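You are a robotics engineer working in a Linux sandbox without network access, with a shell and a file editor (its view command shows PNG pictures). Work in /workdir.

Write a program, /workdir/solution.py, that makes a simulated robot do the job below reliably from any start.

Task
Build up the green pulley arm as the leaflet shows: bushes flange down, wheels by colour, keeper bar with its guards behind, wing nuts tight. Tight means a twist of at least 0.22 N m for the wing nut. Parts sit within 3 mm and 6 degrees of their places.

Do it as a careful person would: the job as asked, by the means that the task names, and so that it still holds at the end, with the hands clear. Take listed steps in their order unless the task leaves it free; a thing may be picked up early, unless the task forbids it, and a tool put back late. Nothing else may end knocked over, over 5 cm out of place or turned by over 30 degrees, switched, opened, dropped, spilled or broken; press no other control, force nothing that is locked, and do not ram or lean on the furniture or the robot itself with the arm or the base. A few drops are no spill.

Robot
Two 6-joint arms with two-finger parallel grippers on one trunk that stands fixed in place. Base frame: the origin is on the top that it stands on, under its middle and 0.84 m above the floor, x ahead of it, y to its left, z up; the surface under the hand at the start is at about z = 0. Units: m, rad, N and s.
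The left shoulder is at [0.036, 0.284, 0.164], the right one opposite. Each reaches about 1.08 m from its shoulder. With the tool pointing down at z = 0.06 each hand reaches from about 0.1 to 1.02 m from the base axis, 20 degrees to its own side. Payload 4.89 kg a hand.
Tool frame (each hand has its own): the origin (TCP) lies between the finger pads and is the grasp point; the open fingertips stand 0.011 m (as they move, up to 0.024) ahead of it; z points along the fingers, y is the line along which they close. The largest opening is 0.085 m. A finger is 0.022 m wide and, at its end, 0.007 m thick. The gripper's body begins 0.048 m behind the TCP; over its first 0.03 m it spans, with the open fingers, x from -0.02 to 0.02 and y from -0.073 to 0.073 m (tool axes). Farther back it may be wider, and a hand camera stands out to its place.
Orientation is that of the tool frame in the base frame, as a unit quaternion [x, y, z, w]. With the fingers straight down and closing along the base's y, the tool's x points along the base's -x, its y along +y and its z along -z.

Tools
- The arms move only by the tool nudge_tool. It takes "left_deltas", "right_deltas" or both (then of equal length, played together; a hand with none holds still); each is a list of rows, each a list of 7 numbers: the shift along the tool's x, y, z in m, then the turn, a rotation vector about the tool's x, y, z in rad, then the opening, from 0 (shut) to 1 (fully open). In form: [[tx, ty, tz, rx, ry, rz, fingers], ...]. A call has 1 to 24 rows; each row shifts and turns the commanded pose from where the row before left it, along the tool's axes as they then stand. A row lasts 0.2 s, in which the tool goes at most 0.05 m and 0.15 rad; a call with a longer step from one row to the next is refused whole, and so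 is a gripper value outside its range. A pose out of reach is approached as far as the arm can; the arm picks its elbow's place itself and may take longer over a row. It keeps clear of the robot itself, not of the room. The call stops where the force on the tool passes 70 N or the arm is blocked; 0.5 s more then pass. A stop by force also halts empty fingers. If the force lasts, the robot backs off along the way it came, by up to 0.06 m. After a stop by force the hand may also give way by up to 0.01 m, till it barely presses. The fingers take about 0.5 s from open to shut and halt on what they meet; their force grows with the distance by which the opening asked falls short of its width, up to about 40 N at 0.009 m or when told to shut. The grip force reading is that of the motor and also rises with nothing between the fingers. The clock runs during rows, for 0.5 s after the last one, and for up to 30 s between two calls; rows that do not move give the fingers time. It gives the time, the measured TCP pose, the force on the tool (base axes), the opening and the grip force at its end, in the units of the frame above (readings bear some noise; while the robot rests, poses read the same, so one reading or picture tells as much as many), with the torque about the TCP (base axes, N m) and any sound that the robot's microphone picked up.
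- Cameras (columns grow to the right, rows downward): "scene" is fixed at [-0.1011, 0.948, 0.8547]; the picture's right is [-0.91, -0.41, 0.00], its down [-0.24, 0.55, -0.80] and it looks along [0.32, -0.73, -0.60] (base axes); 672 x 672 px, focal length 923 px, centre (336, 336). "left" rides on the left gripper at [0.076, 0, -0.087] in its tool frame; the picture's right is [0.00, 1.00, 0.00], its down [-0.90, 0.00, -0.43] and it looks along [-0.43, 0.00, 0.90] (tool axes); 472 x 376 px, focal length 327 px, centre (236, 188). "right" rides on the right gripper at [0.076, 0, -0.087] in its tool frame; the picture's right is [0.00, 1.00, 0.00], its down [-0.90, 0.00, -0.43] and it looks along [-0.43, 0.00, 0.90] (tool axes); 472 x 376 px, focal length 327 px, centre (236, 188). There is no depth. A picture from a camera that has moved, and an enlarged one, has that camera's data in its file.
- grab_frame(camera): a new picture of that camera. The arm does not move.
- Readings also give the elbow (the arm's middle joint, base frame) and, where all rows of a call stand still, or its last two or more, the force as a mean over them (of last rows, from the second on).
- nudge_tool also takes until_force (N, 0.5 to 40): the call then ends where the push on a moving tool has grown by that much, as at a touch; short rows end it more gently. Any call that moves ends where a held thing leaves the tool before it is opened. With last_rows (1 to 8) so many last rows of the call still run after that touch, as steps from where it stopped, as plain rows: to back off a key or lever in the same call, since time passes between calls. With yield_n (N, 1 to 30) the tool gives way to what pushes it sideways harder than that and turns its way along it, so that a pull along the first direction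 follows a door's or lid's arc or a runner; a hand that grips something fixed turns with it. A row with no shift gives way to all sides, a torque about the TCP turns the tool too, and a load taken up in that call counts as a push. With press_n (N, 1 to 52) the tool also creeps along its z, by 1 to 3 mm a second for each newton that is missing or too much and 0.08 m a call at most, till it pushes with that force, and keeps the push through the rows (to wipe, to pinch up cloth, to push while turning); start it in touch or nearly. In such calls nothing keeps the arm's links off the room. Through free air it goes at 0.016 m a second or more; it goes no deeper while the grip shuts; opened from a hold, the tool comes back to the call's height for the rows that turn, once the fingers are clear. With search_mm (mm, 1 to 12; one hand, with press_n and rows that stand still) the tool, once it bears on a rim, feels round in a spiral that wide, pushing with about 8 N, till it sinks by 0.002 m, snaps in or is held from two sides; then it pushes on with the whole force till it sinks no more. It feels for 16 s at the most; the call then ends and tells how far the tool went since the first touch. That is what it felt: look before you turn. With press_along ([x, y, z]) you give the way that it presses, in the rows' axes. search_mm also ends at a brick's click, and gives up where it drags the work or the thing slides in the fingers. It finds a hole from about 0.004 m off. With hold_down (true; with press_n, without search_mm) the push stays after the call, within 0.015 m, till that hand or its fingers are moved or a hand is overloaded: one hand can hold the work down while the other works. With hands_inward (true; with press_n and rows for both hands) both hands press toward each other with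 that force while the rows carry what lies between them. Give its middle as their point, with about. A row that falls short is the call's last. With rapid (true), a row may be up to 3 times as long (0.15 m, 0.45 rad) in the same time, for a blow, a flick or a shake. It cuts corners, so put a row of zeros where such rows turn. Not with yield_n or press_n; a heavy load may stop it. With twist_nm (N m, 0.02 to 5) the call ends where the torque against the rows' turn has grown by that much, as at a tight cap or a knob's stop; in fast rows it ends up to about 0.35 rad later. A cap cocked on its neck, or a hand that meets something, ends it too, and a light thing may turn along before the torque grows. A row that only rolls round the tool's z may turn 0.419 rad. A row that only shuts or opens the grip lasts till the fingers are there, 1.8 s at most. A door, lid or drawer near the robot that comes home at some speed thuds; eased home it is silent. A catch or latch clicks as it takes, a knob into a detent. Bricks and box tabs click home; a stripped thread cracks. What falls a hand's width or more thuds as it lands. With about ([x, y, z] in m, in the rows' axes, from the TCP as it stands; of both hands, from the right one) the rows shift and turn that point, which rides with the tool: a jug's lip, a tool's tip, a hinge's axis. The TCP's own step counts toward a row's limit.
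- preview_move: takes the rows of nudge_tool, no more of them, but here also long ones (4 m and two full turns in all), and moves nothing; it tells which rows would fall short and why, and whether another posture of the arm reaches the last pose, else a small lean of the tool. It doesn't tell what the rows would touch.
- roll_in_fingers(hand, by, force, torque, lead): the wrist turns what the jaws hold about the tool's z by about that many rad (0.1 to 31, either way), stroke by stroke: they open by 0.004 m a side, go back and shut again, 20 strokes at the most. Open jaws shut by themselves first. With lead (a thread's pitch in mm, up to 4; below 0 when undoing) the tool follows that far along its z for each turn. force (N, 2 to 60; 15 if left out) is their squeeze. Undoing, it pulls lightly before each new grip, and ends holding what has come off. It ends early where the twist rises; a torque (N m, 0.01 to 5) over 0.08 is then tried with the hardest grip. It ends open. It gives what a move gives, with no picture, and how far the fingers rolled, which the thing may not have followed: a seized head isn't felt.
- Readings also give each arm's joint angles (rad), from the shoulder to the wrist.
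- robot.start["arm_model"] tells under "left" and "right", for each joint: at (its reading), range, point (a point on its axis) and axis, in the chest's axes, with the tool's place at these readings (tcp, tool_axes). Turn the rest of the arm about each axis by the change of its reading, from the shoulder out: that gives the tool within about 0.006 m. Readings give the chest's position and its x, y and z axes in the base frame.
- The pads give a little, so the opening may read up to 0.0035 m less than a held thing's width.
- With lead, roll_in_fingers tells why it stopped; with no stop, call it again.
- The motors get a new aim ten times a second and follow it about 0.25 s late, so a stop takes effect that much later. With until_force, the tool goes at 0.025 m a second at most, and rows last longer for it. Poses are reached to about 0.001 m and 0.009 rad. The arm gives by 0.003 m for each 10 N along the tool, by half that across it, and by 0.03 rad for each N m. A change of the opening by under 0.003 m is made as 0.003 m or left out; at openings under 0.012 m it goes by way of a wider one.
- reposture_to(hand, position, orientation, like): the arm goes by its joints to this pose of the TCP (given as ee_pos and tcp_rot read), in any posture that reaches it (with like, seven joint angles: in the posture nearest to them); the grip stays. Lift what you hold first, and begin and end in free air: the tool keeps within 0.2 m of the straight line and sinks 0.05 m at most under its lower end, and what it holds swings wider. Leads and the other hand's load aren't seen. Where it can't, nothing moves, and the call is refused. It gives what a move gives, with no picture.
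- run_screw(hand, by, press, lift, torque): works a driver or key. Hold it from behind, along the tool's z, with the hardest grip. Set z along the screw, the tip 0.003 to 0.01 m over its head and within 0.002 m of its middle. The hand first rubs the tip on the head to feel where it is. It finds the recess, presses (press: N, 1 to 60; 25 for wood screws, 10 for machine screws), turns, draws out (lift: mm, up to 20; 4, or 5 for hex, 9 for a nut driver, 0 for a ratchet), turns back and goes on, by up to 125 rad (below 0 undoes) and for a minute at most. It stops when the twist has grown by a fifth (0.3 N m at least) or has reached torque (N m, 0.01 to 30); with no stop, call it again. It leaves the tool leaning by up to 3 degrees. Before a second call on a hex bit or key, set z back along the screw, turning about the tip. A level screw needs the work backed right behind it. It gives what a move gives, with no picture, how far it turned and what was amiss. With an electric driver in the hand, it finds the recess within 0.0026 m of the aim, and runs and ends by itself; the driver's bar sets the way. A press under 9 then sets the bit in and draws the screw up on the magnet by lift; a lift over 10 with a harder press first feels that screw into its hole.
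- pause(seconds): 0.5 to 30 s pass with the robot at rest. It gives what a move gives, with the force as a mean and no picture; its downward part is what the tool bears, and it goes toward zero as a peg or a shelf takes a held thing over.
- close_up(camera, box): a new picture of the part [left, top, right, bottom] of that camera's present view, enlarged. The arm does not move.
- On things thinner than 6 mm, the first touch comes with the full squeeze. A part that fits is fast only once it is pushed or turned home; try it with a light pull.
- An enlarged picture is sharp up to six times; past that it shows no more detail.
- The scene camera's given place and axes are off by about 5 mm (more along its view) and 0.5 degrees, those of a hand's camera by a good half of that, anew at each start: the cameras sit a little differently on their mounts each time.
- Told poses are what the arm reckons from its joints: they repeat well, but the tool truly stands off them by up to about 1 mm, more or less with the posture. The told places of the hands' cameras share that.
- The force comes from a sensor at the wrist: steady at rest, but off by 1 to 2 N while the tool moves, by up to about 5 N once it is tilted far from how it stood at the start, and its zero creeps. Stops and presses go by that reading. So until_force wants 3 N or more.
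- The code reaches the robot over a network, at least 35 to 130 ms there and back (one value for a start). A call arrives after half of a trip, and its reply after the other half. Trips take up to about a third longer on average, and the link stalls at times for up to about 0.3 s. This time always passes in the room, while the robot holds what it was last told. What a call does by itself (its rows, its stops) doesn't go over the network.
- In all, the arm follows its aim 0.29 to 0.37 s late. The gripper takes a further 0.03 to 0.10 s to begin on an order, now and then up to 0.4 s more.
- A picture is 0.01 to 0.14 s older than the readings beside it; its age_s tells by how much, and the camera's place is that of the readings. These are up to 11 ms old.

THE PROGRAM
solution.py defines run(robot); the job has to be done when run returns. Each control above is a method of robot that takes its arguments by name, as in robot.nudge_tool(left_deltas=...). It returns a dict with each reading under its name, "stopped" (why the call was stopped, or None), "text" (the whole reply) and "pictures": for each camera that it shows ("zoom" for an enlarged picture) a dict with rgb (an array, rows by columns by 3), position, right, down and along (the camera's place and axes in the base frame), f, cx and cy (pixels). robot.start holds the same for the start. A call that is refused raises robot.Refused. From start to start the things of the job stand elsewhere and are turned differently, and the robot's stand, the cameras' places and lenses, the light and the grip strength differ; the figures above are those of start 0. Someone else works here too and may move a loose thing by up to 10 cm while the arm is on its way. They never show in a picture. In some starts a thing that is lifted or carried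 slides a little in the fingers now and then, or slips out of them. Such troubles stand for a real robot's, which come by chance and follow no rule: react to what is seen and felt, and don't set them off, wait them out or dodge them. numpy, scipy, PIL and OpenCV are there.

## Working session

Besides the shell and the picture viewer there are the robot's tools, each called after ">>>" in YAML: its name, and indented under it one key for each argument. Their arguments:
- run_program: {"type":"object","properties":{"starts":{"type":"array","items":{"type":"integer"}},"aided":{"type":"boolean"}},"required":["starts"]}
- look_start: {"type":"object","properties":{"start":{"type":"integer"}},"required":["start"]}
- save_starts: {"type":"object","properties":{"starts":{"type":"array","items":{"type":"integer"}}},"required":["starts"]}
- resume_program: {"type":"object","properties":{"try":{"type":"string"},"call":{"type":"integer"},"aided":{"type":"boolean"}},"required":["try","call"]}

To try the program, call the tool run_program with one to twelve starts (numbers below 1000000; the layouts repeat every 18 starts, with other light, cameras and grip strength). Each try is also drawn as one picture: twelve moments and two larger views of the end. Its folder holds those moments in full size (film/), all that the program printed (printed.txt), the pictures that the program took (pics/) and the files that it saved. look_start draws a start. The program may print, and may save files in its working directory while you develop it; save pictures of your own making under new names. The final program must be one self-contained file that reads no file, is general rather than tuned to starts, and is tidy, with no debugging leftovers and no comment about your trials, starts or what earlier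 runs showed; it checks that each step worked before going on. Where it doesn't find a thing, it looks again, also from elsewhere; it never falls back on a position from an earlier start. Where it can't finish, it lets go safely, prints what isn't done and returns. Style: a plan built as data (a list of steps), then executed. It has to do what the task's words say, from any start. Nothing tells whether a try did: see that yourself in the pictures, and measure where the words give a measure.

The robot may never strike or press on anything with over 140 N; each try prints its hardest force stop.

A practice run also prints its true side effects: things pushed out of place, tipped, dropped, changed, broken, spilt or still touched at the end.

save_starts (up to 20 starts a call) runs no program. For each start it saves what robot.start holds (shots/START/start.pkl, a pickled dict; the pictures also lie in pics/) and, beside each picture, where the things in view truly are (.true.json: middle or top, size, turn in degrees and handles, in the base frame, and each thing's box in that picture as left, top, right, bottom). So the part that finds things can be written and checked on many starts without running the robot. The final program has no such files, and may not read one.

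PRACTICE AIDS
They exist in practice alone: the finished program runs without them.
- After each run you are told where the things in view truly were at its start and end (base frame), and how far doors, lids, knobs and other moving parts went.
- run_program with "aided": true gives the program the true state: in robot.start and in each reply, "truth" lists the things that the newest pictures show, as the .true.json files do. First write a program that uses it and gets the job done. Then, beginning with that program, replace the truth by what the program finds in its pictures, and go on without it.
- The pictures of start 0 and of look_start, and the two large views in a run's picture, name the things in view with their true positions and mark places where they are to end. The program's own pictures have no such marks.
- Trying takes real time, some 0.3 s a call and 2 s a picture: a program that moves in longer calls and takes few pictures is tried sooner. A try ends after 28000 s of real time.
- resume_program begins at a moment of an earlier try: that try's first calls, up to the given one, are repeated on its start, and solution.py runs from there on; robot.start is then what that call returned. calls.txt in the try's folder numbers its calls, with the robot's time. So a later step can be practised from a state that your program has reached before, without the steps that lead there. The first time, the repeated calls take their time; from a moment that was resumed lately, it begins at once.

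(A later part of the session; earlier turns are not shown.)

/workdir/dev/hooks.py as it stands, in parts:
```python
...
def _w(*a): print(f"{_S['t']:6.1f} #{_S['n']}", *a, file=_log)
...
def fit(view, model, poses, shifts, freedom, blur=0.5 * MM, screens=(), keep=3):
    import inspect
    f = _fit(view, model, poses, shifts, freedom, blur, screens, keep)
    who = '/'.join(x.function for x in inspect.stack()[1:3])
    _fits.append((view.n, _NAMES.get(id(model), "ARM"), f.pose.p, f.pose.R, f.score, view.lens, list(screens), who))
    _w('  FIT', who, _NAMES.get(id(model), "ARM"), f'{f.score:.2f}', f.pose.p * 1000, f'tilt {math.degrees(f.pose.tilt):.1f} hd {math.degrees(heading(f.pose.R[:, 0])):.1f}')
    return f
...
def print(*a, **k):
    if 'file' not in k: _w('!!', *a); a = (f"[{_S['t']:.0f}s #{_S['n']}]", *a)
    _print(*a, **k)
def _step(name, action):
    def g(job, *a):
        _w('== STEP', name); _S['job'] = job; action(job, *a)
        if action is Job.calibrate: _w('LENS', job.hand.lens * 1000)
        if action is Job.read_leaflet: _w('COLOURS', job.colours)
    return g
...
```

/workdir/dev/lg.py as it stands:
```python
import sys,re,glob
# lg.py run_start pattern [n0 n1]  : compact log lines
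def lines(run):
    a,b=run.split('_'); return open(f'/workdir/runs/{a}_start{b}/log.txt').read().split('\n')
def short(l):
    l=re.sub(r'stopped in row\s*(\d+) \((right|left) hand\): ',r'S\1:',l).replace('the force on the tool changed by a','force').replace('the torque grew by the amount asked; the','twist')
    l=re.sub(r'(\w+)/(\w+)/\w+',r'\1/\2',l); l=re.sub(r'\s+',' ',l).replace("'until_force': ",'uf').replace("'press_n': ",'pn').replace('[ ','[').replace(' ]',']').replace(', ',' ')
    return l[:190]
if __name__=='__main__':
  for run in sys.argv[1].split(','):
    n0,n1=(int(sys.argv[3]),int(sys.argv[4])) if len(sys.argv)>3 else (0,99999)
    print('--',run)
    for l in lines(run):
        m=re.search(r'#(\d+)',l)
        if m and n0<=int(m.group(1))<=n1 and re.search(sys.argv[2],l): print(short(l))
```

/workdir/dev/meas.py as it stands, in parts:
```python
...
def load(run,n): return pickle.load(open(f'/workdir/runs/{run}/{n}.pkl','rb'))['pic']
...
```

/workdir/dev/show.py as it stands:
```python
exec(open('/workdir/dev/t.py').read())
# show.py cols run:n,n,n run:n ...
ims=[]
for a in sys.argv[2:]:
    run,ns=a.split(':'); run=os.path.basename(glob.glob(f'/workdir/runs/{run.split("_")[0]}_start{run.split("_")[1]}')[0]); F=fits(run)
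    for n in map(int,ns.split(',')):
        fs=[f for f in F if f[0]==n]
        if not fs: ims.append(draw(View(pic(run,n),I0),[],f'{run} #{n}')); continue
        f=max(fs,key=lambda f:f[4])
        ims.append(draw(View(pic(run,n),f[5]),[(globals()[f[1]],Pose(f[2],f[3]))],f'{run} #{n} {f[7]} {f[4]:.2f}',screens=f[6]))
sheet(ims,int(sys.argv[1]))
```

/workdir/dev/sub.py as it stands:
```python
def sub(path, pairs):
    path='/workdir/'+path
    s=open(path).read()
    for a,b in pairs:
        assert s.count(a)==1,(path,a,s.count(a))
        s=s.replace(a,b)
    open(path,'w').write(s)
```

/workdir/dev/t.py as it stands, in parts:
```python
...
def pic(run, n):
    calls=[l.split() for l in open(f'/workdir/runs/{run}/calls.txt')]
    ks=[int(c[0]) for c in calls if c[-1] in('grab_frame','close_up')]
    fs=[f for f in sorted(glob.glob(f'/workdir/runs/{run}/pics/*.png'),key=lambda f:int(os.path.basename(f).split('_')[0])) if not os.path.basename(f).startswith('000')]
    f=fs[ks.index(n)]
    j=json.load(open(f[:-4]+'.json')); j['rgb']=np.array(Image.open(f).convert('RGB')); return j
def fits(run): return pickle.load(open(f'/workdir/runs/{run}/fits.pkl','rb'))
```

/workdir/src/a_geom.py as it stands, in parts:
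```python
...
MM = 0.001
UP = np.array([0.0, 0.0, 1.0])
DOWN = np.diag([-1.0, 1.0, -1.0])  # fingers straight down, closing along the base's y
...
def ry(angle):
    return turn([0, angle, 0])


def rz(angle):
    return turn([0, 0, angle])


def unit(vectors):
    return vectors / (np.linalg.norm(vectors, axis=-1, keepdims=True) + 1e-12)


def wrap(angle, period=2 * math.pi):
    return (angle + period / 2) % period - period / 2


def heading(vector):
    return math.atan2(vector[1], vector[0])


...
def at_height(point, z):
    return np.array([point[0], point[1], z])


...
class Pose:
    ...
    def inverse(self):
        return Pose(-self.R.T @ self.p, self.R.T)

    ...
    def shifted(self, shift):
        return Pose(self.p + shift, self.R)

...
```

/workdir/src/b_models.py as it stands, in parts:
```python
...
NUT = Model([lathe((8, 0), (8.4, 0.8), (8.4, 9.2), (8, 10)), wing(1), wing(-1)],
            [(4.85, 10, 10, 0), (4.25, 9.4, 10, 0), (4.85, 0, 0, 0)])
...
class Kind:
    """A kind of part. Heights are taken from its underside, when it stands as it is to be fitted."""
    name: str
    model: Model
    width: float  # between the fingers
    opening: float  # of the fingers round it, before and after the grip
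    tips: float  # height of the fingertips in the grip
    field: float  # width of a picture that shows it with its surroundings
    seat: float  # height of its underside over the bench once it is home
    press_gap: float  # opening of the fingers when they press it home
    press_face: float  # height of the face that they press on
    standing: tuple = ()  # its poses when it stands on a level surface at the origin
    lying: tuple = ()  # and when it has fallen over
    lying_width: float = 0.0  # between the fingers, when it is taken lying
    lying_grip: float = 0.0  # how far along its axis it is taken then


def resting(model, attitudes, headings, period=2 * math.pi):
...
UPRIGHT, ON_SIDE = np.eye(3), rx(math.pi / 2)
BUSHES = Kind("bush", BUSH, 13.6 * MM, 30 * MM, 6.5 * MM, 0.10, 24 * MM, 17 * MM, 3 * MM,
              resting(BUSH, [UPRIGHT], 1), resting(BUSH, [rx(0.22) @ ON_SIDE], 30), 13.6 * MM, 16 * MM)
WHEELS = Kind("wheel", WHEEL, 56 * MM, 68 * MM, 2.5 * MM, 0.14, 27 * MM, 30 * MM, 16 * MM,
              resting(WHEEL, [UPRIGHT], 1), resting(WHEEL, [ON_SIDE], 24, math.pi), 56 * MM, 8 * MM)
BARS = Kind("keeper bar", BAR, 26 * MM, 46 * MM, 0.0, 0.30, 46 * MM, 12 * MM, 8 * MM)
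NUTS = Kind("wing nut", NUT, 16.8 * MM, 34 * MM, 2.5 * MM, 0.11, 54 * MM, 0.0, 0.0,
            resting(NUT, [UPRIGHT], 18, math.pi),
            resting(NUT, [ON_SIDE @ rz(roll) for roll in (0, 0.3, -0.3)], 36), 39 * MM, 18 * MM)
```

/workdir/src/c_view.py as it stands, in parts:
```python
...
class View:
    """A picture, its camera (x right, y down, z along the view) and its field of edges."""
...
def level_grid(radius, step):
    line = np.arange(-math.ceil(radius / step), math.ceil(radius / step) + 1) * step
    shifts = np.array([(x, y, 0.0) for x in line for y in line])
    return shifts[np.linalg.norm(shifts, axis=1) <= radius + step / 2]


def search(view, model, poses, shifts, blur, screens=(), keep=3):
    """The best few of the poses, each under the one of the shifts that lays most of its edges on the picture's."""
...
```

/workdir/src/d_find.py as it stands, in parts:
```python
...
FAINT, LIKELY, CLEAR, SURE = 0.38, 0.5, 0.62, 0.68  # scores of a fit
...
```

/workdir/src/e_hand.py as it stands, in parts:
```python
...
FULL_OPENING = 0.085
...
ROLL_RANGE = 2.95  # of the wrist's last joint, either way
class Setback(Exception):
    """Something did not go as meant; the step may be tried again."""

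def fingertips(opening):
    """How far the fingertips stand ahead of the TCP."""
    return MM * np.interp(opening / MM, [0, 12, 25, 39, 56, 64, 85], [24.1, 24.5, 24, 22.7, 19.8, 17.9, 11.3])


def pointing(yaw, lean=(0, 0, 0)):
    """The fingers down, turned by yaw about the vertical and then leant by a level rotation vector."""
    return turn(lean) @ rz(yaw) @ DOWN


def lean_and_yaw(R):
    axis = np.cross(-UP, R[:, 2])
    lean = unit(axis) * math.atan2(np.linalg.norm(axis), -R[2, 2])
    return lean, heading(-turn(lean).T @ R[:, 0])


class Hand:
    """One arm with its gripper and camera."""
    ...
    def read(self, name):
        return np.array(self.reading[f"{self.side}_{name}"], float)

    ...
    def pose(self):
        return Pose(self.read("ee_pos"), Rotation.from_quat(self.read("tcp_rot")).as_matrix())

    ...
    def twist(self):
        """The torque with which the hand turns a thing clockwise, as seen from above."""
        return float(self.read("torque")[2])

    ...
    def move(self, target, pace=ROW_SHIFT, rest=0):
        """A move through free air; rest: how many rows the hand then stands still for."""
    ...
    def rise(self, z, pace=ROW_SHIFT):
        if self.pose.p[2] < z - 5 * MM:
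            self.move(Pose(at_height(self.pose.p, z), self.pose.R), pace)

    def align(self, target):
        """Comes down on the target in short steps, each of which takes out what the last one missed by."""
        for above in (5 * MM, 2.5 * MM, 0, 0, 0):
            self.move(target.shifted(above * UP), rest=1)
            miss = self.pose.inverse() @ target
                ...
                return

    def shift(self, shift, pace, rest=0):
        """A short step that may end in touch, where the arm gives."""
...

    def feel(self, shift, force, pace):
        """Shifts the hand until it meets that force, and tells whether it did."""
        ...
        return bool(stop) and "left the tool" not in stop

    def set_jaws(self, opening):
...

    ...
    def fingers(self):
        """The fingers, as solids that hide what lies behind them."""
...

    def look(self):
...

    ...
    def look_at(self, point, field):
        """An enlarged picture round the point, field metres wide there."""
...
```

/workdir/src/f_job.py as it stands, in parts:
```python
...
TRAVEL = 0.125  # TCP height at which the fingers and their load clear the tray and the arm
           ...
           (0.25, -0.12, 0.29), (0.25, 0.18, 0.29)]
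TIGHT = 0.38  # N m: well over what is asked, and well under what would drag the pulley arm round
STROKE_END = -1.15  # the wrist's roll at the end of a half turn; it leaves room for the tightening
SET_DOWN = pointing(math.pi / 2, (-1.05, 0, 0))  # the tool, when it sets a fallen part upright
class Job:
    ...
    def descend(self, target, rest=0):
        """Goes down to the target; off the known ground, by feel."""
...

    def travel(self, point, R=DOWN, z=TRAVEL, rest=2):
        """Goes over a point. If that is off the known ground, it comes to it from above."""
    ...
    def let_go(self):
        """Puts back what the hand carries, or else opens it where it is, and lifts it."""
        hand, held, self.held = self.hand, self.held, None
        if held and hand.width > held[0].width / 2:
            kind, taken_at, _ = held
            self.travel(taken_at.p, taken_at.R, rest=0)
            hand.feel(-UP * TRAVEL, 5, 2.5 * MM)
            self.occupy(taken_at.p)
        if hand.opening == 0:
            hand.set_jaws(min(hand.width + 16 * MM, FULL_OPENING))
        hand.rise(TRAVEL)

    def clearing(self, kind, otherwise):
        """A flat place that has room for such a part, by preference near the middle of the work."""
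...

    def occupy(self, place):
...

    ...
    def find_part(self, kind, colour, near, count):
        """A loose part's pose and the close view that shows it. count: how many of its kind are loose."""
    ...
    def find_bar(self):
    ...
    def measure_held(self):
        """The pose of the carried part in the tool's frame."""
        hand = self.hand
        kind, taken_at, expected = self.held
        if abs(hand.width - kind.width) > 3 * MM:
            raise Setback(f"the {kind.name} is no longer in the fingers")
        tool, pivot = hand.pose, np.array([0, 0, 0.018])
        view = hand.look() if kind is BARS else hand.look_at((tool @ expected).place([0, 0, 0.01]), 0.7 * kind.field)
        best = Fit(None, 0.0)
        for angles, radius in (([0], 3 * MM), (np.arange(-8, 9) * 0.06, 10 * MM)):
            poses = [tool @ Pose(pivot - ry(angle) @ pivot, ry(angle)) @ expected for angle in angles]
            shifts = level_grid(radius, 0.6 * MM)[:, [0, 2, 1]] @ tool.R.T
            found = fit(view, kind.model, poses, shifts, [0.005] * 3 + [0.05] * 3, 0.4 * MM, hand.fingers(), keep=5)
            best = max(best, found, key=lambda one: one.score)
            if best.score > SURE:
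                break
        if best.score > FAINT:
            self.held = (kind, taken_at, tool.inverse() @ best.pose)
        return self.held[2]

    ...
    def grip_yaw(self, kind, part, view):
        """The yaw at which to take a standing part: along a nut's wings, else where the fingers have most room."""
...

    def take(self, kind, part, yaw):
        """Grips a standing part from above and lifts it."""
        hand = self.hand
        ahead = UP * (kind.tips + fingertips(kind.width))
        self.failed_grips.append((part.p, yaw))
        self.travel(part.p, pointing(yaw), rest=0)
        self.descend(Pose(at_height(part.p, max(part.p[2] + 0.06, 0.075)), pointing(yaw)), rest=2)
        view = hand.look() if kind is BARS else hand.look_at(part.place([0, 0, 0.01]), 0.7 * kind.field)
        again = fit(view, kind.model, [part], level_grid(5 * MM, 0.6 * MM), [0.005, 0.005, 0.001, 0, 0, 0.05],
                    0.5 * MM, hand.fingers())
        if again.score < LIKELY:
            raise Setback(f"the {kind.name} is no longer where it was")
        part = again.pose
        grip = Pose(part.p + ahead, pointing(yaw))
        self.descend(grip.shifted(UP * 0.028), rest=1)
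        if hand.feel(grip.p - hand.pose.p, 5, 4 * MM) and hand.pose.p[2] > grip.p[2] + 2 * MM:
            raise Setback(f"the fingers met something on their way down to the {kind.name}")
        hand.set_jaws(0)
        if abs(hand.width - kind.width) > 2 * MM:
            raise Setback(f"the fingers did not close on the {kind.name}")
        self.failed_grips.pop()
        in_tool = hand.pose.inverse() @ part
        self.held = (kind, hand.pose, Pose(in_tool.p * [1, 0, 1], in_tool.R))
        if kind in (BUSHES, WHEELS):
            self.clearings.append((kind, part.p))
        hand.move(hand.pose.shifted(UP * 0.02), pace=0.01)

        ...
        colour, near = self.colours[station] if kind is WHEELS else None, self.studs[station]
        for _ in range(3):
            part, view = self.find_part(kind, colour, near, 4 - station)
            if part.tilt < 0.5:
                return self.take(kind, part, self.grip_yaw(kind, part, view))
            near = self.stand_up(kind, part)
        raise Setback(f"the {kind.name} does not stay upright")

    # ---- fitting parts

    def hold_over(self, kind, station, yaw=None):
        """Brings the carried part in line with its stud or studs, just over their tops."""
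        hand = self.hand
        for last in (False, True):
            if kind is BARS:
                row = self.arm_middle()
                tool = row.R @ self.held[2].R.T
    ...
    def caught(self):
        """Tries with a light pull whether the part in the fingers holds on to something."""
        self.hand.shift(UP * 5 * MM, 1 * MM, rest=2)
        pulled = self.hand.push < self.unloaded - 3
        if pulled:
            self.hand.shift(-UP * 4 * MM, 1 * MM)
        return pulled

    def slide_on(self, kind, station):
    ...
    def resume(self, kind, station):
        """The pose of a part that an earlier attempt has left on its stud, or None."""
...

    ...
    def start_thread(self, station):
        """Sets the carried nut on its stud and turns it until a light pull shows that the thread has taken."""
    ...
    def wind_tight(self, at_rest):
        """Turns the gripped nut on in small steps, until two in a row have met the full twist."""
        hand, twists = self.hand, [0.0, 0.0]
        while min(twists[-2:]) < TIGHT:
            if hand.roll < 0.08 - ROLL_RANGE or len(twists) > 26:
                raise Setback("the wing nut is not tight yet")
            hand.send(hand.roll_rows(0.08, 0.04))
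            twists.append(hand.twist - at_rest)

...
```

View /workdir/view/a.png

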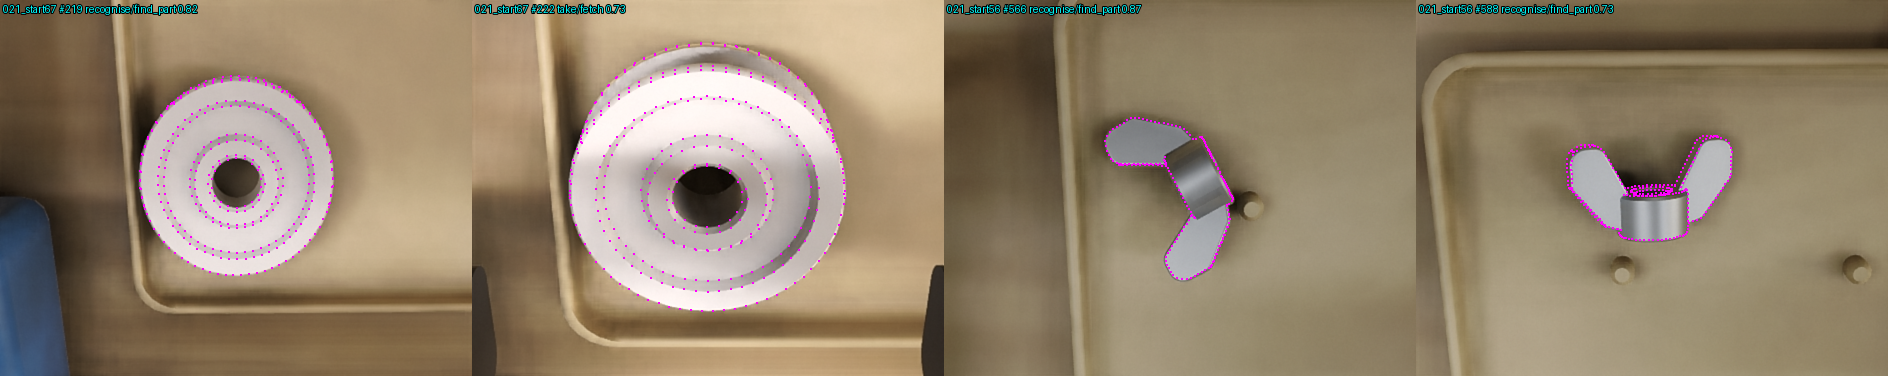

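```bash
cd /workdir && cat > dev/stat.py <<'E'
import sys,glob,re,pickle,numpy as np
for run in sorted(glob.glob(f'/workdir/runs/{sys.argv[1]}_*')):
    L=open(run+'/log.txt').read().split('\n'); out=[]; step=''
    tw=[];prev=None
    for l in L:
        if '== STEP' in l: step=l.split('STEP')[1]
        if 'HELD' in l:
            v=[float(x) for x in re.findall(r'-?\d+\.\d*',l.split('HELD')[1])]
            nom={'bush':32,'wheel':22.3,'bar':23.5,'nut':26.2}; z=[n for k,n in nom.items() if k in step][0]
            if abs(v[0])>2 or abs(v[2]-z)>2 or abs(v[3])>2.5 or abs(v[4])>3.2: out.append(('HELD',l.split()[1],step[-16:],v))
        if 'left the tool' in l and 'rise' not in l: out.append(('LEFT',l.split()[1],l.split()[2]))
        if 'heard' in l: out.append(('SOUND',l.split()[1],l.split('heard')[1][:20]))
        m=re.search(r'wind_tight.*Tz (\S+)',l)
        if m: prev=float(m.group(1))
        elif prev is not None: tw.append(prev); prev=None
    F=pickle.load(open(run+'/fits.pkl','rb')); by={}
    for f in F:
        if 'find_part' in f[7] or f[7].startswith(('take','measure_','seen_on_stud/fit')): by.setdefault((f[0],f[7],f[1]),[]).append(f[4])
    low=[(k[0],k[1].split('/')[0],k[2],round(max(v),2)) for k,v in by.items() if max(v)<0.53]
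    pulls=[re.search(r'F \[.*, (\S+)\] Tz',l).group(1) for l in L if 'shift/caught/start_thread' in l][::2]
    print(run.split('/')[-1],'holds',sum('HELD' in l for l in L),'twist',tw,'pull',' '.join(pulls),out,low)
E
python3 dev/stat.py 021
```

```text
021_start56 holds 13 twist [0.68, 0.56, 0.45, 0.49] pull -4.2 -9.8 -9.4 -8.2 [] [(582, 'recognise', 'NUT', 0.25)]
021_start57 holds 13 twist [0.58, 0.53, 0.45, 0.61] pull -8.6 -9.2 -8.6 -6.2 [] []
021_start59 holds 13 twist [0.51, 0.52, 0.66, 0.53] pull -8.8 -9.2 -9.7 -7.6 [] []
021_start60 holds 13 twist [0.53, 0.55, 0.43, 0.5] pull -9.4 -5.7 -10.3 -6.9 [] []
021_start61 holds 13 twist [0.71, 0.57, 0.52, 0.73] pull -9.2 -9.0 -9.3 -7.4 [] []
021_start63 holds 14 twist [0.42, 0.52, 0.55, 0.48] pull -5.5 -9.8 -0.2 2.4 -0.9 [('HELD', '#318', 't the keeper bar', [0.7, -0.5, 26.5, 0.3, 2.2]), ('HELD', '#526', ' tight on stud 3', [4.8, -0.6, 24.6, -2.5, 1.7])] [(513, 'measure_held', 'NUT', 0.52), (526, 'measure_held', 'NUT', 0.39)]
021_start64 holds 13 twist [0.57, 0.66, 0.67, 0.69] pull -8.7 -8.4 -8.2 -7.4 [] []
021_start66 holds 13 twist [0.5, 0.53, 0.44, 0.46] pull -9.1 -9.0 -9.9 -8.4 [] []
021_start67 holds 6 twist [] pull  [] []
021_start69 holds 13 twist [0.58, 0.52, 0.71, 0.5] pull -9.7 -5.3 -9.9 -7.4 [('HELD', '#73', 'e bush on stud 2', [0.4, 1.1, 27.9, 0.5, -0.7])] []
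021_start70 holds 13 twist [0.43, 0.44, 0.48, 0.44] pull -8.5 -8.9 -9.1 -7.9 [] []
021_start71 holds 13 twist [0.49, 0.5, 0.77, 0.39] pull -8.3 -9.6 -8.5 -7.6 [] []
```

```bash
cd /workdir && python3 dev/lg.py 021_63 'start_thread|caught|HELD|measure_held|STUD_END|set_jaws/take|FIT take|align' 500 540 | cut -c1-140; for r in 56 60 69; do python3 dev/lg.py 021_$r 'start_thread|caught' | grep -B3 -A1 -E 'caught.* -[45]\.[0-9]\] Tz' | cut -c1-140; done; python3 dev/lg.py 021_69 'take|HELD|slide_on' 60 82 | cut -c1-140;  python3 dev/lg.py 021_63 'take|HELD|slide_on' 300 330 | cut -c1-140
```

```text
-- 021_63
 710.7 #505 FIT take/fetch NUT 0.79 [432.8 97.5 4.1] tilt 0.0 hd 11.8
 715.3 #508 set_jaws/take p [432.8 96.9 30.4] ln [0. -0.] yw 11.8 j 0.53 F [-0.9 -0.8 0.0] Tz 0.0 w 16.6 
 719.5 #512 FIT measure_stud/hold_over STUD_END 0.84 [229. -18.6 62.] tilt 0.0 hd 0.0
 719.5 #513 FIT measure_held/g NUT 0.52 [269.7 -18. 99.9] tilt 0.7 hd -3.8
 719.5 #513 FIT measure_held/g NUT 0.50 [270.4 -18. 99.2] tilt 1.0 hd -3.7
 719.5 #513 HELD [-0.1 -0.9 25.1] [0.1 0.5]
 725.4 #514 move/hold_over p [235.8 -18.7 124.8] ln [-0.2 -0.6] yw 170.9 j -2.13 F [-0.3 -1.0 -0.5] Tz -0.01 w 16.3 
 727.0 #515 move/hold_over p [229.2 -19.1 124.8] ln [-0.3 -0.8] yw -153.3 j -2.74 F [-0.8 -1.4 -0.2] Tz -0.01 w 16.3 
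 728.1 #516 move/align p [229.1 -19.4 95.3] ln [-0.5 -0.2] yw -153.3 j -2.74 F [-0.6 -1.0 -0.4] Tz 0.0 w 16.3 
 729.1 #517 move/align p [229.2 -19. 93.2] ln [-0.5 -0.2] yw -153.3 j -2.74 F [-1.1 -0.8 -0.3] Tz -0.01 w 16.3 
 730.2 #518 move/align p [229.3 -19.1 89.7] ln [-0.5 -0.2] yw -153.3 j -2.74 F [-1.1 -0.9 -0.2] Tz -0.02 w 16.3 
 732.0 #519 feel/start_thread {uf4} p [229.3 -19.1 87.1] ln [-0.5 -0.2] yw -153.3 j -2.74 F [-0.9 -0.8 0.5] Tz -0.01 w 16.0 S6:forces much a
 737.4 #520 start_thread/fit_nut {pn5} p [229.1 -17.4 87.2] ln [0.8 -0.] yw 14.1 j 0.61 F [-1.5 0.5 4.9] Tz -0.01 w 15.7 
 738.9 #521 start_thread/fit_nut {pn5} p [230.4 -17.4 87.3] ln [1. -0.2] yw -17.9 j 1.17 F [0.8 1.2 4.7] Tz 0.0 w 15.7 
 741.1 #522 shift/caught p [228.9 -18.1 90.] ln [1. -0.2] yw -17.9 j 1.17 F [-0.9 -1.3 -0.2] Tz -0.01 w 15.7 
 743.6 #525 FIT measure_stud/hold_over STUD_END 0.85 [228.8 -19.2 62.] tilt 0.0 hd 0.0
 743.6 #526 FIT measure_held/g NUT 0.39 [264.4 -19.1 99.5] tilt 3.0 hd -3.1
 743.6 #526 FIT measure_held/g NUT 0.38 [264.4 -19.1 99.4] tilt 3.0 hd -3.2
 743.6 #526 HELD [4.8 -0.6 24.6] [-2.5 1.7]
 749.4 #527 move/hold_over p [233. -20.8 124.7] ln [-2.1 1.4] yw 171.2 j -2.13 F [-0.4 -1.3 -0.3] Tz -0.02 w 15.7 
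 751.1 #528 move/hold_over p [225.5 -20.5 124.5] ln [-3.1 1.6] yw -153.0 j -2.74 F [-0.7 -1.4 -0.3] Tz -0.01 w 15.7 
 752.1 #529 move/align p [225.1 -20.7 95.4] ln [-2.4 1.3] yw -153.0 j -2.74 F [-1.0 -1.1 -0.2] Tz 0.0 w 15.7 
 753.2 #530 move/align p [225. -20.7 91.9] ln [-2.4 1.3] yw -153.0 j -2.74 F [-0.6 -0.9 0.0] Tz 0.0 w 15.7 
 754.3 #531 move/align p [226. -20.2 89.9] ln [-3.1 1.6] yw -153.6 j -2.73 F [-1.1 -1.0 0.2] Tz 0.0 w 15.7 
 755.3 #532 move/align p [225. -20.7 89.8] ln [-2.4 1.2] yw -153.0 j -2.74 F [-0.9 -1.3 0.0] Tz 0.0 w 15.7 
 756.4 #533 move/align p [225.7 -21.6 89.5] ln [-2.5 1.7] yw -153.0 j -2.75 F [-0.5 -0.9 0.0] Tz -0.01 w 15.7 
 758.3 #534 feel/start_thread {uf4} p [225.2 -21.8 87.] ln [-2.5 1.7] yw -153.0 j -2.75 F [-0.9 -0.8 0.6] Tz -0.01 w 15.7 S7:forces much as 
 763.8 #535 start_thread/fit_nut {pn5} p [231. -19.2 85.8] ln [1.8 -2.3] yw 14.4 j 0.61 F [-4.8 -4.8 6.8] Tz 0.04 w 16.0 
 765.3 #536 start_thread/fit_nut {pn5} p [230.7 -20.6 85.6] ln [0.3 -3.1] yw -17.7 j 1.19 F [-6.3 -2.0 5.6] Tz 0.03 w 16.0 
 767.5 #537 shift/caught p [231.5 -20.8 85.6] ln [0.3 -3.1] yw -17.7 j 1.18 F [-0.8 -0.7 -9.8] Tz 0.0 w 16.0 
 769.2 #538 shift/caught p [232. -20.6 85.3] ln [0.3 -3.1] yw -17.7 j 1.18 F [-1.6 -2.7 2.4] Tz 0.05 w 16.0 
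 770.4 #539 set_jaws/start_thread p [231.8 -20.4 84.4] ln [0.5 -3.6] yw -17.7 j 1.18 F [-1.1 -1.0 0.0] Tz 0.01 w 49.9 
 449.0 #357 feel/start_thread {uf4} p [230.6 143.2 87.3] ln [0.1 1.] yw -142.7 j -2.75 F [0.8 0.3 0.1] Tz -0.01 w 16.6 S7:forces much as 
 454.5 #358 start_thread/fit_nut {pn5} p [229.7 143.3 86.6] ln [-0.5 -1.] yw 25.0 j 0.62 F [-3.4 1.1 1.7] Tz 0.05 w 16.6 
 456.0 #359 start_thread/fit_nut {pn5} p [229.8 143.7 86.5] ln [-0.8 -0.5] yw -7.1 j 1.18 F [-3.8 1.2 5.2] Tz 0.05 w 16.6 
 458.3 #360 shift/caught p [230.5 143.6 86.4] ln [-0.8 -0.5] yw -7.2 j 1.18 F [-1.2 3.2 -4.2] Tz 0.0 w 16.6 
 460.0 #361 shift/caught p [230.4 143.6 86.4] ln [-1. -0.5] yw -7.2 j 1.18 F [-0.1 0.3 2.3] Tz -0.01 w 16.6 
 584.5 #426 feel/start_thread {uf4} p [233.2 14.4 86.6] ln [-0.2 1.] yw -150.5 j -2.76 F [1.2 0.2 -0.1] Tz -0.01 w 16.8 S7:forces much as 
 590.1 #427 start_thread/fit_nut {pn5} p [231.8 14.4 85.5] ln [0. -0.8] yw 17.2 j 0.61 F [-3.3 -0.2 4.7] Tz 0.03 w 15.6 
 591.6 #428 start_thread/fit_nut {pn5} p [231.8 14.7 85.4] ln [-0.4 -0.8] yw -14.9 j 1.17 F [-2.4 0.0 4.4] Tz 0.03 w 15.6 
 593.9 #429 shift/caught p [231.9 14.6 85.4] ln [-0.6 -0.7] yw -14.9 j 1.18 F [-0.3 2.8 -5.7] Tz -0.01 w 15.6 
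 595.7 #430 shift/caught p [231.9 14.6 85.4] ln [-0.6 -0.7] yw -14.9 j 1.18 F [-2.1 1.0 2.2] Tz -0.01 w 15.6 
 593.1 #426 feel/start_thread {uf4} p [180.9 13.7 87.3] ln [-0.6 0.9] yw -145.4 j -2.75 F [1.8 -4.8 0.7] Tz 0.02 w 16.8 S6:forces much as 
 598.7 #427 start_thread/fit_nut {pn5} p [180.9 13.7 86.7] ln [1. -0.7] yw 22.3 j 0.61 F [-0.6 1.2 4.2] Tz 0.05 w 16.8 
 600.2 #428 start_thread/fit_nut {pn5} p [180.9 13.8 86.5] ln [0.2 -0.7] yw -9.8 j 1.17 F [-1.9 0.3 4.7] Tz 0.06 w 16.8 
 602.5 #429 shift/caught p [180.9 13. 86.6] ln [0.2 -0.7] yw -9.8 j 1.17 F [-0.1 2.4 -5.3] Tz 0.04 w 16.8 
 604.3 #430 shift/caught p [180.9 13. 86.5] ln [0.2 -0.7] yw -9.8 j 1.17 F [-0.5 -1.4 2.7] Tz 0.04 w 16.8 
-- 021_69
 79.8 #63 move/travel p [383. 35.1 125.] ln [0.1 -0.2] yw 15.1 j 0.45 F [0.6 0.2 -0.3] Tz 0.0 w 30.4 
 81.3 #64 move/descend p [382.6 36.3 75.] ln [-0.4 0.2] yw 15.1 j 0.45 F [0.0 -0.3 0.7] Tz 0.0 w 30.4 
 81.3 #65 FIT take/fetch BUSH 0.85 [382.6 35.7 3.8] tilt 0.0 hd -0.4
 82.7 #66 move/descend p [382.6 35.4 62.9] ln [0.2 0.4] yw 15.1 j 0.45 F [0.3 -0.1 0.9] Tz 0.0 w 30.4 
 85.0 #67 feel/take {uf5} p [382.9 35.4 34.6] ln [0.1 0.4] yw 15.1 j 0.45 F [0.6 0.1 0.3] Tz 0.01 w 30.4 
 86.2 #68 set_jaws/take p [382.9 35.4 34.7] ln [0.2 -0.1] yw 15.1 j 0.45 F [0.9 -0.3 0.5] Tz 0.01 w 13.2 
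 87.3 #69 move/take p [382.9 35.6 54.8] ln [0.2 -0.1] yw 15.1 j 0.45 F [0.0 0.0 0.1] Tz 0.0 w 13.2 
 90.4 #73 HELD [0.4 1.1 27.9] [0.5 -0.7]
 91.6 #74 move/hold_over p [181.9 13.1 125.3] ln [-0.6 0.5] yw -0.1 j 0.99 F [0.6 -0.2 -0.4] Tz 0.01 w 12.9 
 99.7 #80 feel/slide_on {uf5} p [182.2 13.3 84.1] ln [-0.9 0.5] yw -0.2 j 1.00 F [0.5 0.0 0.0] Tz 0.0 w 12.9 
 104.3 #81 feel/slide_on {uf11} p [181.8 12.9 51.7] ln [-0.7 0.5] yw -0.2 j 1.00 F [1.3 0.2 0.6] Tz 0.02 w 12.9 S19:forces much as
 105.5 #82 set_jaws/slide_on p [181.8 12.9 51.6] ln [-0.7 0.5] yw -0.2 j 1.00 F [1.1 -0.3 -0.1] Tz 0.01 w 30.0 
-- 021_63
 378.1 #308 move/travel p [345.4 53.7 125.2] ln [-0.1 0.1] yw -89.8 j 2.35 F [0.3 -0.7 -0.6] Tz 0.01 w 46.1 
 379.6 #309 move/descend p [343.9 54.6 78.7] ln [-0. 0.2] yw -89.8 j 2.35 F [-0.4 -0.2 0.0] Tz 0.02 w 46.1 
 379.6 #310 FIT take/fetch BAR 0.78 [344.6 53.8 19.3] tilt 0.6 hd -89.8
 380.7 #311 move/descend p [345.5 53.9 71.6] ln [-0. 0.2] yw -89.9 j 2.35 F [0.0 -0.1 -0.4] Tz 0.01 w 46.1 
 383.0 #312 feel/take {uf5} p [344.8 53.9 42.4] ln [-0. 0.2] yw -89.9 j 2.35 F [-0.4 -0.1 -0.3] Tz 0.01 w 46.1 
 384.0 #313 set_jaws/take p [344.6 53.7 42.5] ln [-0.1 -0.1] yw -89.8 j 2.35 F [-0.2 -0.5 -0.2] Tz 0.0 w 25.9 
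 385.1 #314 move/take p [344.2 53.5 62.4] ln [-0.1 -0.1] yw -89.8 j 2.35 F [-0.4 -0.1 -1.0] Tz -0.01 w 25.9 
 387.6 #318 HELD [0.7 -0.5 26.5] [0.3 2.2]
 388.7 #319 move/hold_over p [230.4 21.7 125.6] ln [0.4 -2.4] yw -90.3 j 2.51 F [-0.1 -0.2 -1.2] Tz 0.01 w 25.9 
 396.3 #325 feel/slide_on {uf5} p [231. 21.6 82.8] ln [0.4 -2.3] yw -90.0 j 2.50 F [-0.9 -0.1 -1.0] Tz -0.06 w 25.9 
 398.8 #326 feel/slide_on {uf11} p [230.9 21.8 72.3] ln [0.3 -2.3] yw -89.8 j 2.50 F [-0.7 -0.1 1.0] Tz -0.01 w 25.9 S8:forces much as 
 399.8 #327 set_jaws/slide_on p [230.9 21.7 72.2] ln [0.3 -2.3] yw -89.8 j 2.50 F [-0.6 -0.6 0.1] Tz 0.02 w 46.1 
 400.9 #328 move/rise p [231. 21.5 124.7] ln [0.4 -2.3] yw -89.8 j 2.50 F [-0.7 -0.3 -1.0] Tz -0.01 w 46.1 
```

```bash
cd /workdir && python3 dev/show.py 4 021_63:513,526,318 021_69:73
```

```text
(no output)
```

View /workdir/view/a.png

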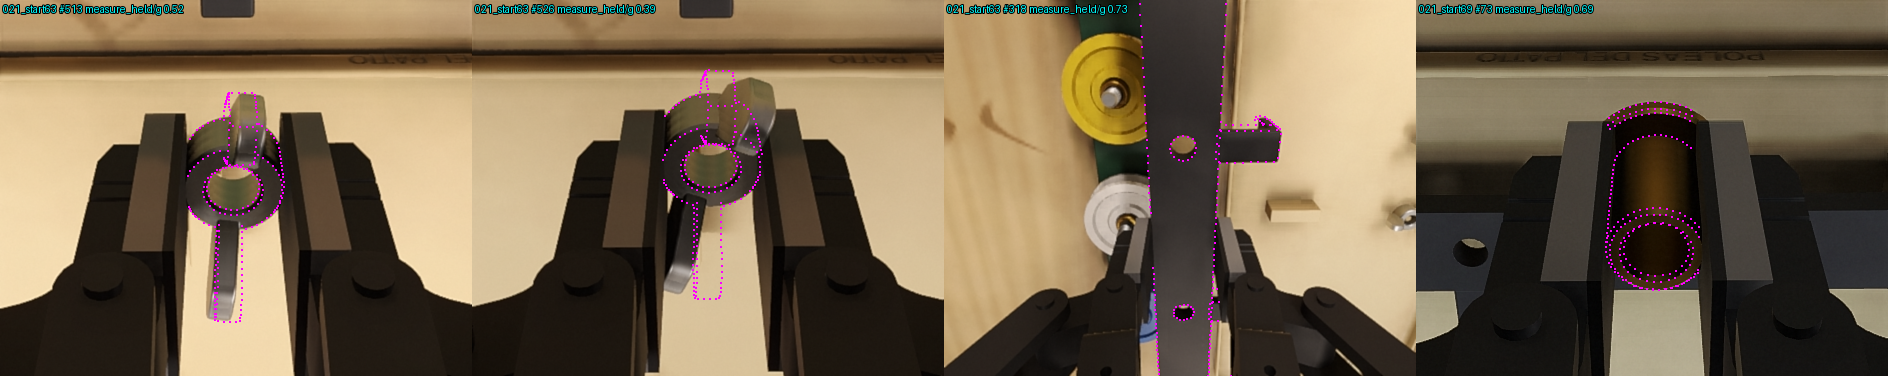

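```bash
cd /workdir && python3 - <<'E'
exec(open('/workdir/dev/sub.py').read())
sub('src/b_models.py',[
('''    tips: float  # height of the fingertips in the grip
''','''    tips: tuple  # height of the fingertips in the grip: as meant, and at the most
'''),
('''    lying_grip: float = 0.0  # how far along its axis it is taken then
''','''    lying_grip: float = 0.0  # how far along its axis it is taken then
    length: float = 0.0  # between its two end faces
'''),
('30 * MM, 6.5 * MM, 0.10,','30 * MM, (6.5 * MM, 16 * MM), 0.10,'),
('13.6 * MM, 16 * MM)\nWHEELS','13.6 * MM, 16 * MM, 22 * MM)\nWHEELS'),
('68 * MM, 2.5 * MM, 0.14,','68 * MM, (2.5 * MM, 13 * MM), 0.14,'),
('56 * MM, 8 * MM)','56 * MM, 8 * MM, 16 * MM)'),
('46 * MM, 0.0, 0.30','46 * MM, (0.0, 4 * MM), 0.30'),
('34 * MM, 2.5 * MM, 0.11','34 * MM, (2.5 * MM, 6 * MM), 0.11'),
('39 * MM, 18 * MM)','39 * MM, 18 * MM, 10 * MM)'),
])
sub('src/e_hand.py',[
('''def fingertips(opening):''','''class HemmedIn(Setback):
    """The fingers cannot get down beside a part."""


def fingertips(opening):'''),
])
s=open('/workdir/src/f_job.py').read()
a=s.index('    def take(self, kind, part, yaw):'); b=s.index('    # ---- fitting parts')
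s=s[:a]+'''    def reach_down(self, z, width):
        """Feels down to that height. At a touch it lifts by as much as the fingers lengthen in closing to the width."""
        hand = self.hand
        if hand.feel(UP * (z - hand.pose.p[2]), 4, 2 * MM):
            hand.move(hand.pose.shifted(UP * (fingertips(width) - fingertips(hand.opening) + 0.7 * MM)))

    def take(self, kind, part, yaw):
        """Grips a standing part from above and lifts it."""
        hand = self.hand
        self.failed_grips.append((part.p, yaw))
        self.travel(part.p, pointing(yaw), rest=0)
        self.descend(Pose(at_height(part.p, max(part.p[2] + 0.06, 0.075)), pointing(yaw)), rest=2)
        view = hand.look() if kind is BARS else hand.look_at(part.place([0, 0, 0.01]), 0.7 * kind.field)
        again = fit(view, kind.model, [part], level_grid(5 * MM, 0.6 * MM), [0.005, 0.005, 0.001, 0, 0, 0.05],
                    0.5 * MM, hand.fingers())
        if again.score < LIKELY:
            raise Setback(f"the {kind.name} is no longer where it was")
        part = again.pose
        meant, highest = part.p[2] + np.array(kind.tips) + fingertips(kind.width)
        self.descend(Pose(at_height(part.p, meant + 0.028), pointing(yaw)), rest=1)
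        self.reach_down(meant, kind.width)
        if hand.pose.p[2] > highest:
            raise HemmedIn(f"the fingers met something on their way down to the {kind.name}")
        hand.set_jaws(0)
        if abs(hand.width - kind.width) > 2 * MM:
            raise Setback(f"the fingers did not close on the {kind.name}")
        self.failed_grips.pop()
        in_tool = hand.pose.inverse() @ part
        self.held = (kind, hand.pose, Pose(in_tool.p * [1, 0, 1], in_tool.R))
        if kind in (BUSHES, WHEELS):
            self.clearings.append((kind, part.p))
        hand.move(hand.pose.shifted(UP * 0.02), pace=0.01)

    def pick_up(self, kind, width, tolerance):
        """Closes the fingers on a part that is only to be set down elsewhere, and lifts it."""
        hand = self.hand
        hand.set_jaws(0)
        if abs(hand.width - width) > tolerance:
            raise Setback(f"the fingers did not close on the {kind.name}")
        if self.caught():
            raise Setback(f"what was taken for a {kind.name} is not loose")
        self.held = (kind, hand.pose, None)
        hand.move(hand.pose.shifted(UP * 0.015), pace=0.01)

    def set_down(self, kind, place):
        """Lowers the carried part until it touches, and lets go of it."""
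        hand = self.hand
        hand.feel(-UP * 0.06, 4, 1.5 * MM)
        self.held = None
        hand.set_jaws(hand.width + 10 * MM)
        hand.move(hand.pose.shifted(UP * 0.04), pace=0.01)
        hand.rise(TRAVEL)
        self.occupy(place)
        self.seen.append((kind, None, at_height(place, 0.014)))
        return place

    def stand_up(self, kind, part):
        """Takes a fallen part across its axis, swings it nearly upright and sets it down on a flat place."""
        hand = self.hand
        axis, centre = part.R[:, 2], part.place([0, 0, kind.lying_grip])
        across = unit(np.cross(axis, UP))
        if kind is NUTS:
            across = unit(across + part.R[:, 0] * np.sign(part.R[:, 0] @ across))
        lean, yaw = lean_and_yaw(np.column_stack([axis, across, np.cross(axis, across)]))
        bearing = hand.bearing(centre)
        R = pointing(bearing + np.clip(wrap(yaw - bearing), -ROLL_RANGE, ROLL_RANGE), lean)
        hand.opening = kind.lying_width + 6 * MM
        self.travel(centre, R, rest=0)
        grip = Pose(centre - R[:, 2] * (fingertips(hand.opening) - 5 * MM), R)
        self.descend(grip.shifted(UP * (kind.lying_width / 2 + 16 * MM)))
        hand.align(grip.shifted(UP * (kind.lying_width / 2 + 8 * MM)))
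        self.unloaded = hand.push
        self.reach_down(grip.p[2] - 6 * MM, kind.lying_width)
        if hand.pose.p[2] > grip.p[2] + 5 * MM:
            raise HemmedIn(f"the fingers met something on their way down to the fallen {kind.name}")
        self.pick_up(kind, kind.lying_width, 3 * MM)
        place = self.clearing(kind, centre)
        self.travel(place, pointing(lean_and_yaw(SET_DOWN)[1]), rest=0)
        hand.move(Pose(at_height(place, 0.09) - SET_DOWN[:, 2] * 0.02, SET_DOWN))
        hand.move(hand.pose.shifted(-UP * 0.04), rest=2)
        return self.set_down(kind, place)

    def move_out(self, kind, part):
        """Pinches a hemmed-in part by its top, a standing nut by its wings and a fallen part by its end faces,
        and carries it to a flat place."""
        hand = self.hand
        standing = part.tilt < FALLEN
        width, closing = (4 * MM, part.R[:, 1]) if standing else (kind.length, part.R[:, 2])
        centre = part.place([0, 0, kind.length * (1 if standing else 0.5)])
        R = pointing(wrap(heading(closing) - math.pi / 2, math.pi))
        hand.opening = width + 9 * MM
        self.travel(centre, R, rest=0)
        self.descend(Pose(at_height(centre, centre[2] + 0.06), R))
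        hand.align(Pose(at_height(centre, centre[2] + 0.045), R))
        self.unloaded = hand.push
        self.reach_down(centre[2] + fingertips(width), width)
        self.pick_up(kind, width, 3 * MM)
        place = self.clearing(kind, centre)
        self.travel(place, R, rest=0)
        self.descend(Pose(at_height(place, 0.065), R), rest=2)
        return self.set_down(kind, place)

    def fetch(self, kind, station):
        if kind is BARS:
            bar = self.find_bar()
            return self.take(kind, bar, wrap(heading(bar.R[:, 0]) + math.pi / 2, math.pi) - math.pi / 2)
        colour, near = self.colours[station] if kind is WHEELS else None, self.studs[station]
        for _ in range(4):
            part, view = self.find_part(kind, colour, near, 4 - station)
            try:
                if part.tilt < FALLEN:
                    return self.take(kind, part, self.grip_yaw(kind, part, view))
                near = self.stand_up(kind, part)
            except HemmedIn:
                if part.tilt < FALLEN and kind is not NUTS:
                    raise
                near = self.move_out(kind, part)
        raise Setback(f"the {kind.name} could not be set upright")

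'''+s[b:]
open('/workdir/src/f_job.py','w').write(s)
sub('src/f_job.py',[
('''        self.hand.shift(UP * 5 * MM, 1 * MM, rest=2)
        pulled = self.hand.push < self.unloaded - 3
        if pulled:
            self.hand.shift(-UP * 4 * MM, 1 * MM)
        return pulled
''','''        for _ in range(2):
            self.hand.shift(UP * 4 * MM, 1 * MM, rest=2)
            if self.hand.push < self.unloaded - 3.5:
                self.hand.shift(-UP * 3 * MM, 1 * MM)
                return True
        return False
'''),
('TIGHT = 0.38','FALLEN = 0.8  # the tilt from which on a part counts as fallen over\nTIGHT = 0.38'),
('''        for angles, radius in (([0], 3 * MM), (np.arange(-8, 9) * 0.06, 10 * MM)):
            poses = [tool @ Pose(pivot - ry(angle) @ pivot, ry(angle)) @ expected for angle in angles]
''','''        for steps, radius in ((0, 3 * MM), (8, 10 * MM)):
            tilts = np.arange(-steps, steps + 1) * 0.06
            spins = tilts[::2] if kind is NUTS else [0]
            poses = [tool @ Pose(pivot - ry(tilt) @ pivot, ry(tilt)) @ expected @ Pose(np.zeros(3), rz(spin))
                     for tilt in tilts for spin in spins]
'''),
('''        """Turns the gripped nut on in small steps, until two in a row have met the full twist."""
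        hand, twists = self.hand, [0.0, 0.0]
        while min(twists[-2:]) < TIGHT:
''','''        """Turns the gripped nut on in small steps, until two in a row have met the full twist, or one much more."""
        hand, twists = self.hand, [0.0, 0.0]
        while min(twists[-2:]) < TIGHT and twists[-1] < 1.35 * TIGHT:
'''),
('if held and hand.width > held[0].width / 2:','if held and hand.width > 2 * MM:'),
])
E
cat > dev/x5.py <<'E'

# ---- dev: injected drops
import random as _rnd
_R = _rnd.Random(); _D = {'armed': None, 'done': set()}
_send = Hand.send
def _dsend(s, rows, **o):
    job = _S.get('job')
    if _D['armed'] is not None and job and job.held and job.held[2] is not None and not o and s is job.hand:
        if _D['armed'] == 0:
            _D['armed'] = None
            moving = max(1, sum(any(abs(v) > 1e-6 for v in r[:6]) for r in rows)); k = _R.randrange(moving); g = min(1, (s.width + 0.008) / FULL_OPENING)
            rows = [r[:6] + [g] if i >= k else r for i, r in enumerate(rows[:19])] + [[0] * 6 + [g]] * 2 + [[0] * 7] * 3
            _w('DROP', job.held[0].name, 'row', k, 'of', moving)
        else: _D['armed'] -= 1
    return _send(s, rows, **o)
Hand.send = _dsend
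_fetch = Job.fetch
def _dfetch(s, kind, station):
    if (kind, station) not in _D['done'] and (kind is BARS or station in (1, 3)):
        _D['done'].add((kind, station)); _D['armed'] = _R.choice([0, 1, 1, 2, 2, 2, 3])
    return _fetch(s, kind, station)
Job.fetch = _dfetch
def _fit_nut(s, station):
    if s.resume(NUTS, station) is None:
        s.fetch(NUTS, station); s.start_thread(station); s.hand.rise(TRAVEL)
PLAN = [(n, _step(n, _fit_nut) if 'nut' in n else a, r) for n, a, r in PLAN]
def _run(robot):
    _R.seed(int(abs(robot.start['right_ee_pos'][0]) * 1e5)); job = Job(robot); troubles = (Setback, robot.Refused)
    for name, action, arguments in PLAN:
        for _ in range(4):
            try: action(job, *arguments); break
            except troubles as trouble:
                print(f"{name}: {str(trouble)[:90]}")
                with suppress(*troubles): job.let_go()
        else: print('FAILED', name)
E
./build.sh dev/hooks.py dev/x5.py && python3 - <<'E'
exec(open('/workdir/dev/t.py').read())
# offline: nut spin search on 021_63 #526
F=[f for f in fits('021_start63') if f[0]==526][0]; v=View(pic('021_start63',526),F[5])
tool=Pose(np.array([.2695,-.0185,.1246]),DOWN); expected=Pose(np.array([0,0,.026]),DOWN.T@rz(0)); pivot=np.array([0,0,.018])
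t=time.time(); tilts=np.arange(-8,9)*.06
poses=[tool@Pose(pivot-ry(a)@pivot,ry(a))@expected@Pose(np.zeros(3),rz(s)) for a in tilts for s in tilts[::2]]
f=fit(v,NUT,poses,level_grid(.01,.6*MM)[:,[0,2,1]]@tool.R.T,[.005]*3+[.05]*3,.4*MM,F[6],keep=5); print(f.score,f.pose.p*1000,np.degrees(f.pose.tilt),np.degrees(heading(f.pose.R[:,0])),time.time()-t)
E
```

```text
0.7751825908443647 [264.631 -18.734  98.823] 3.978406443042338 -22.111814209787028 1.960085391998291
```

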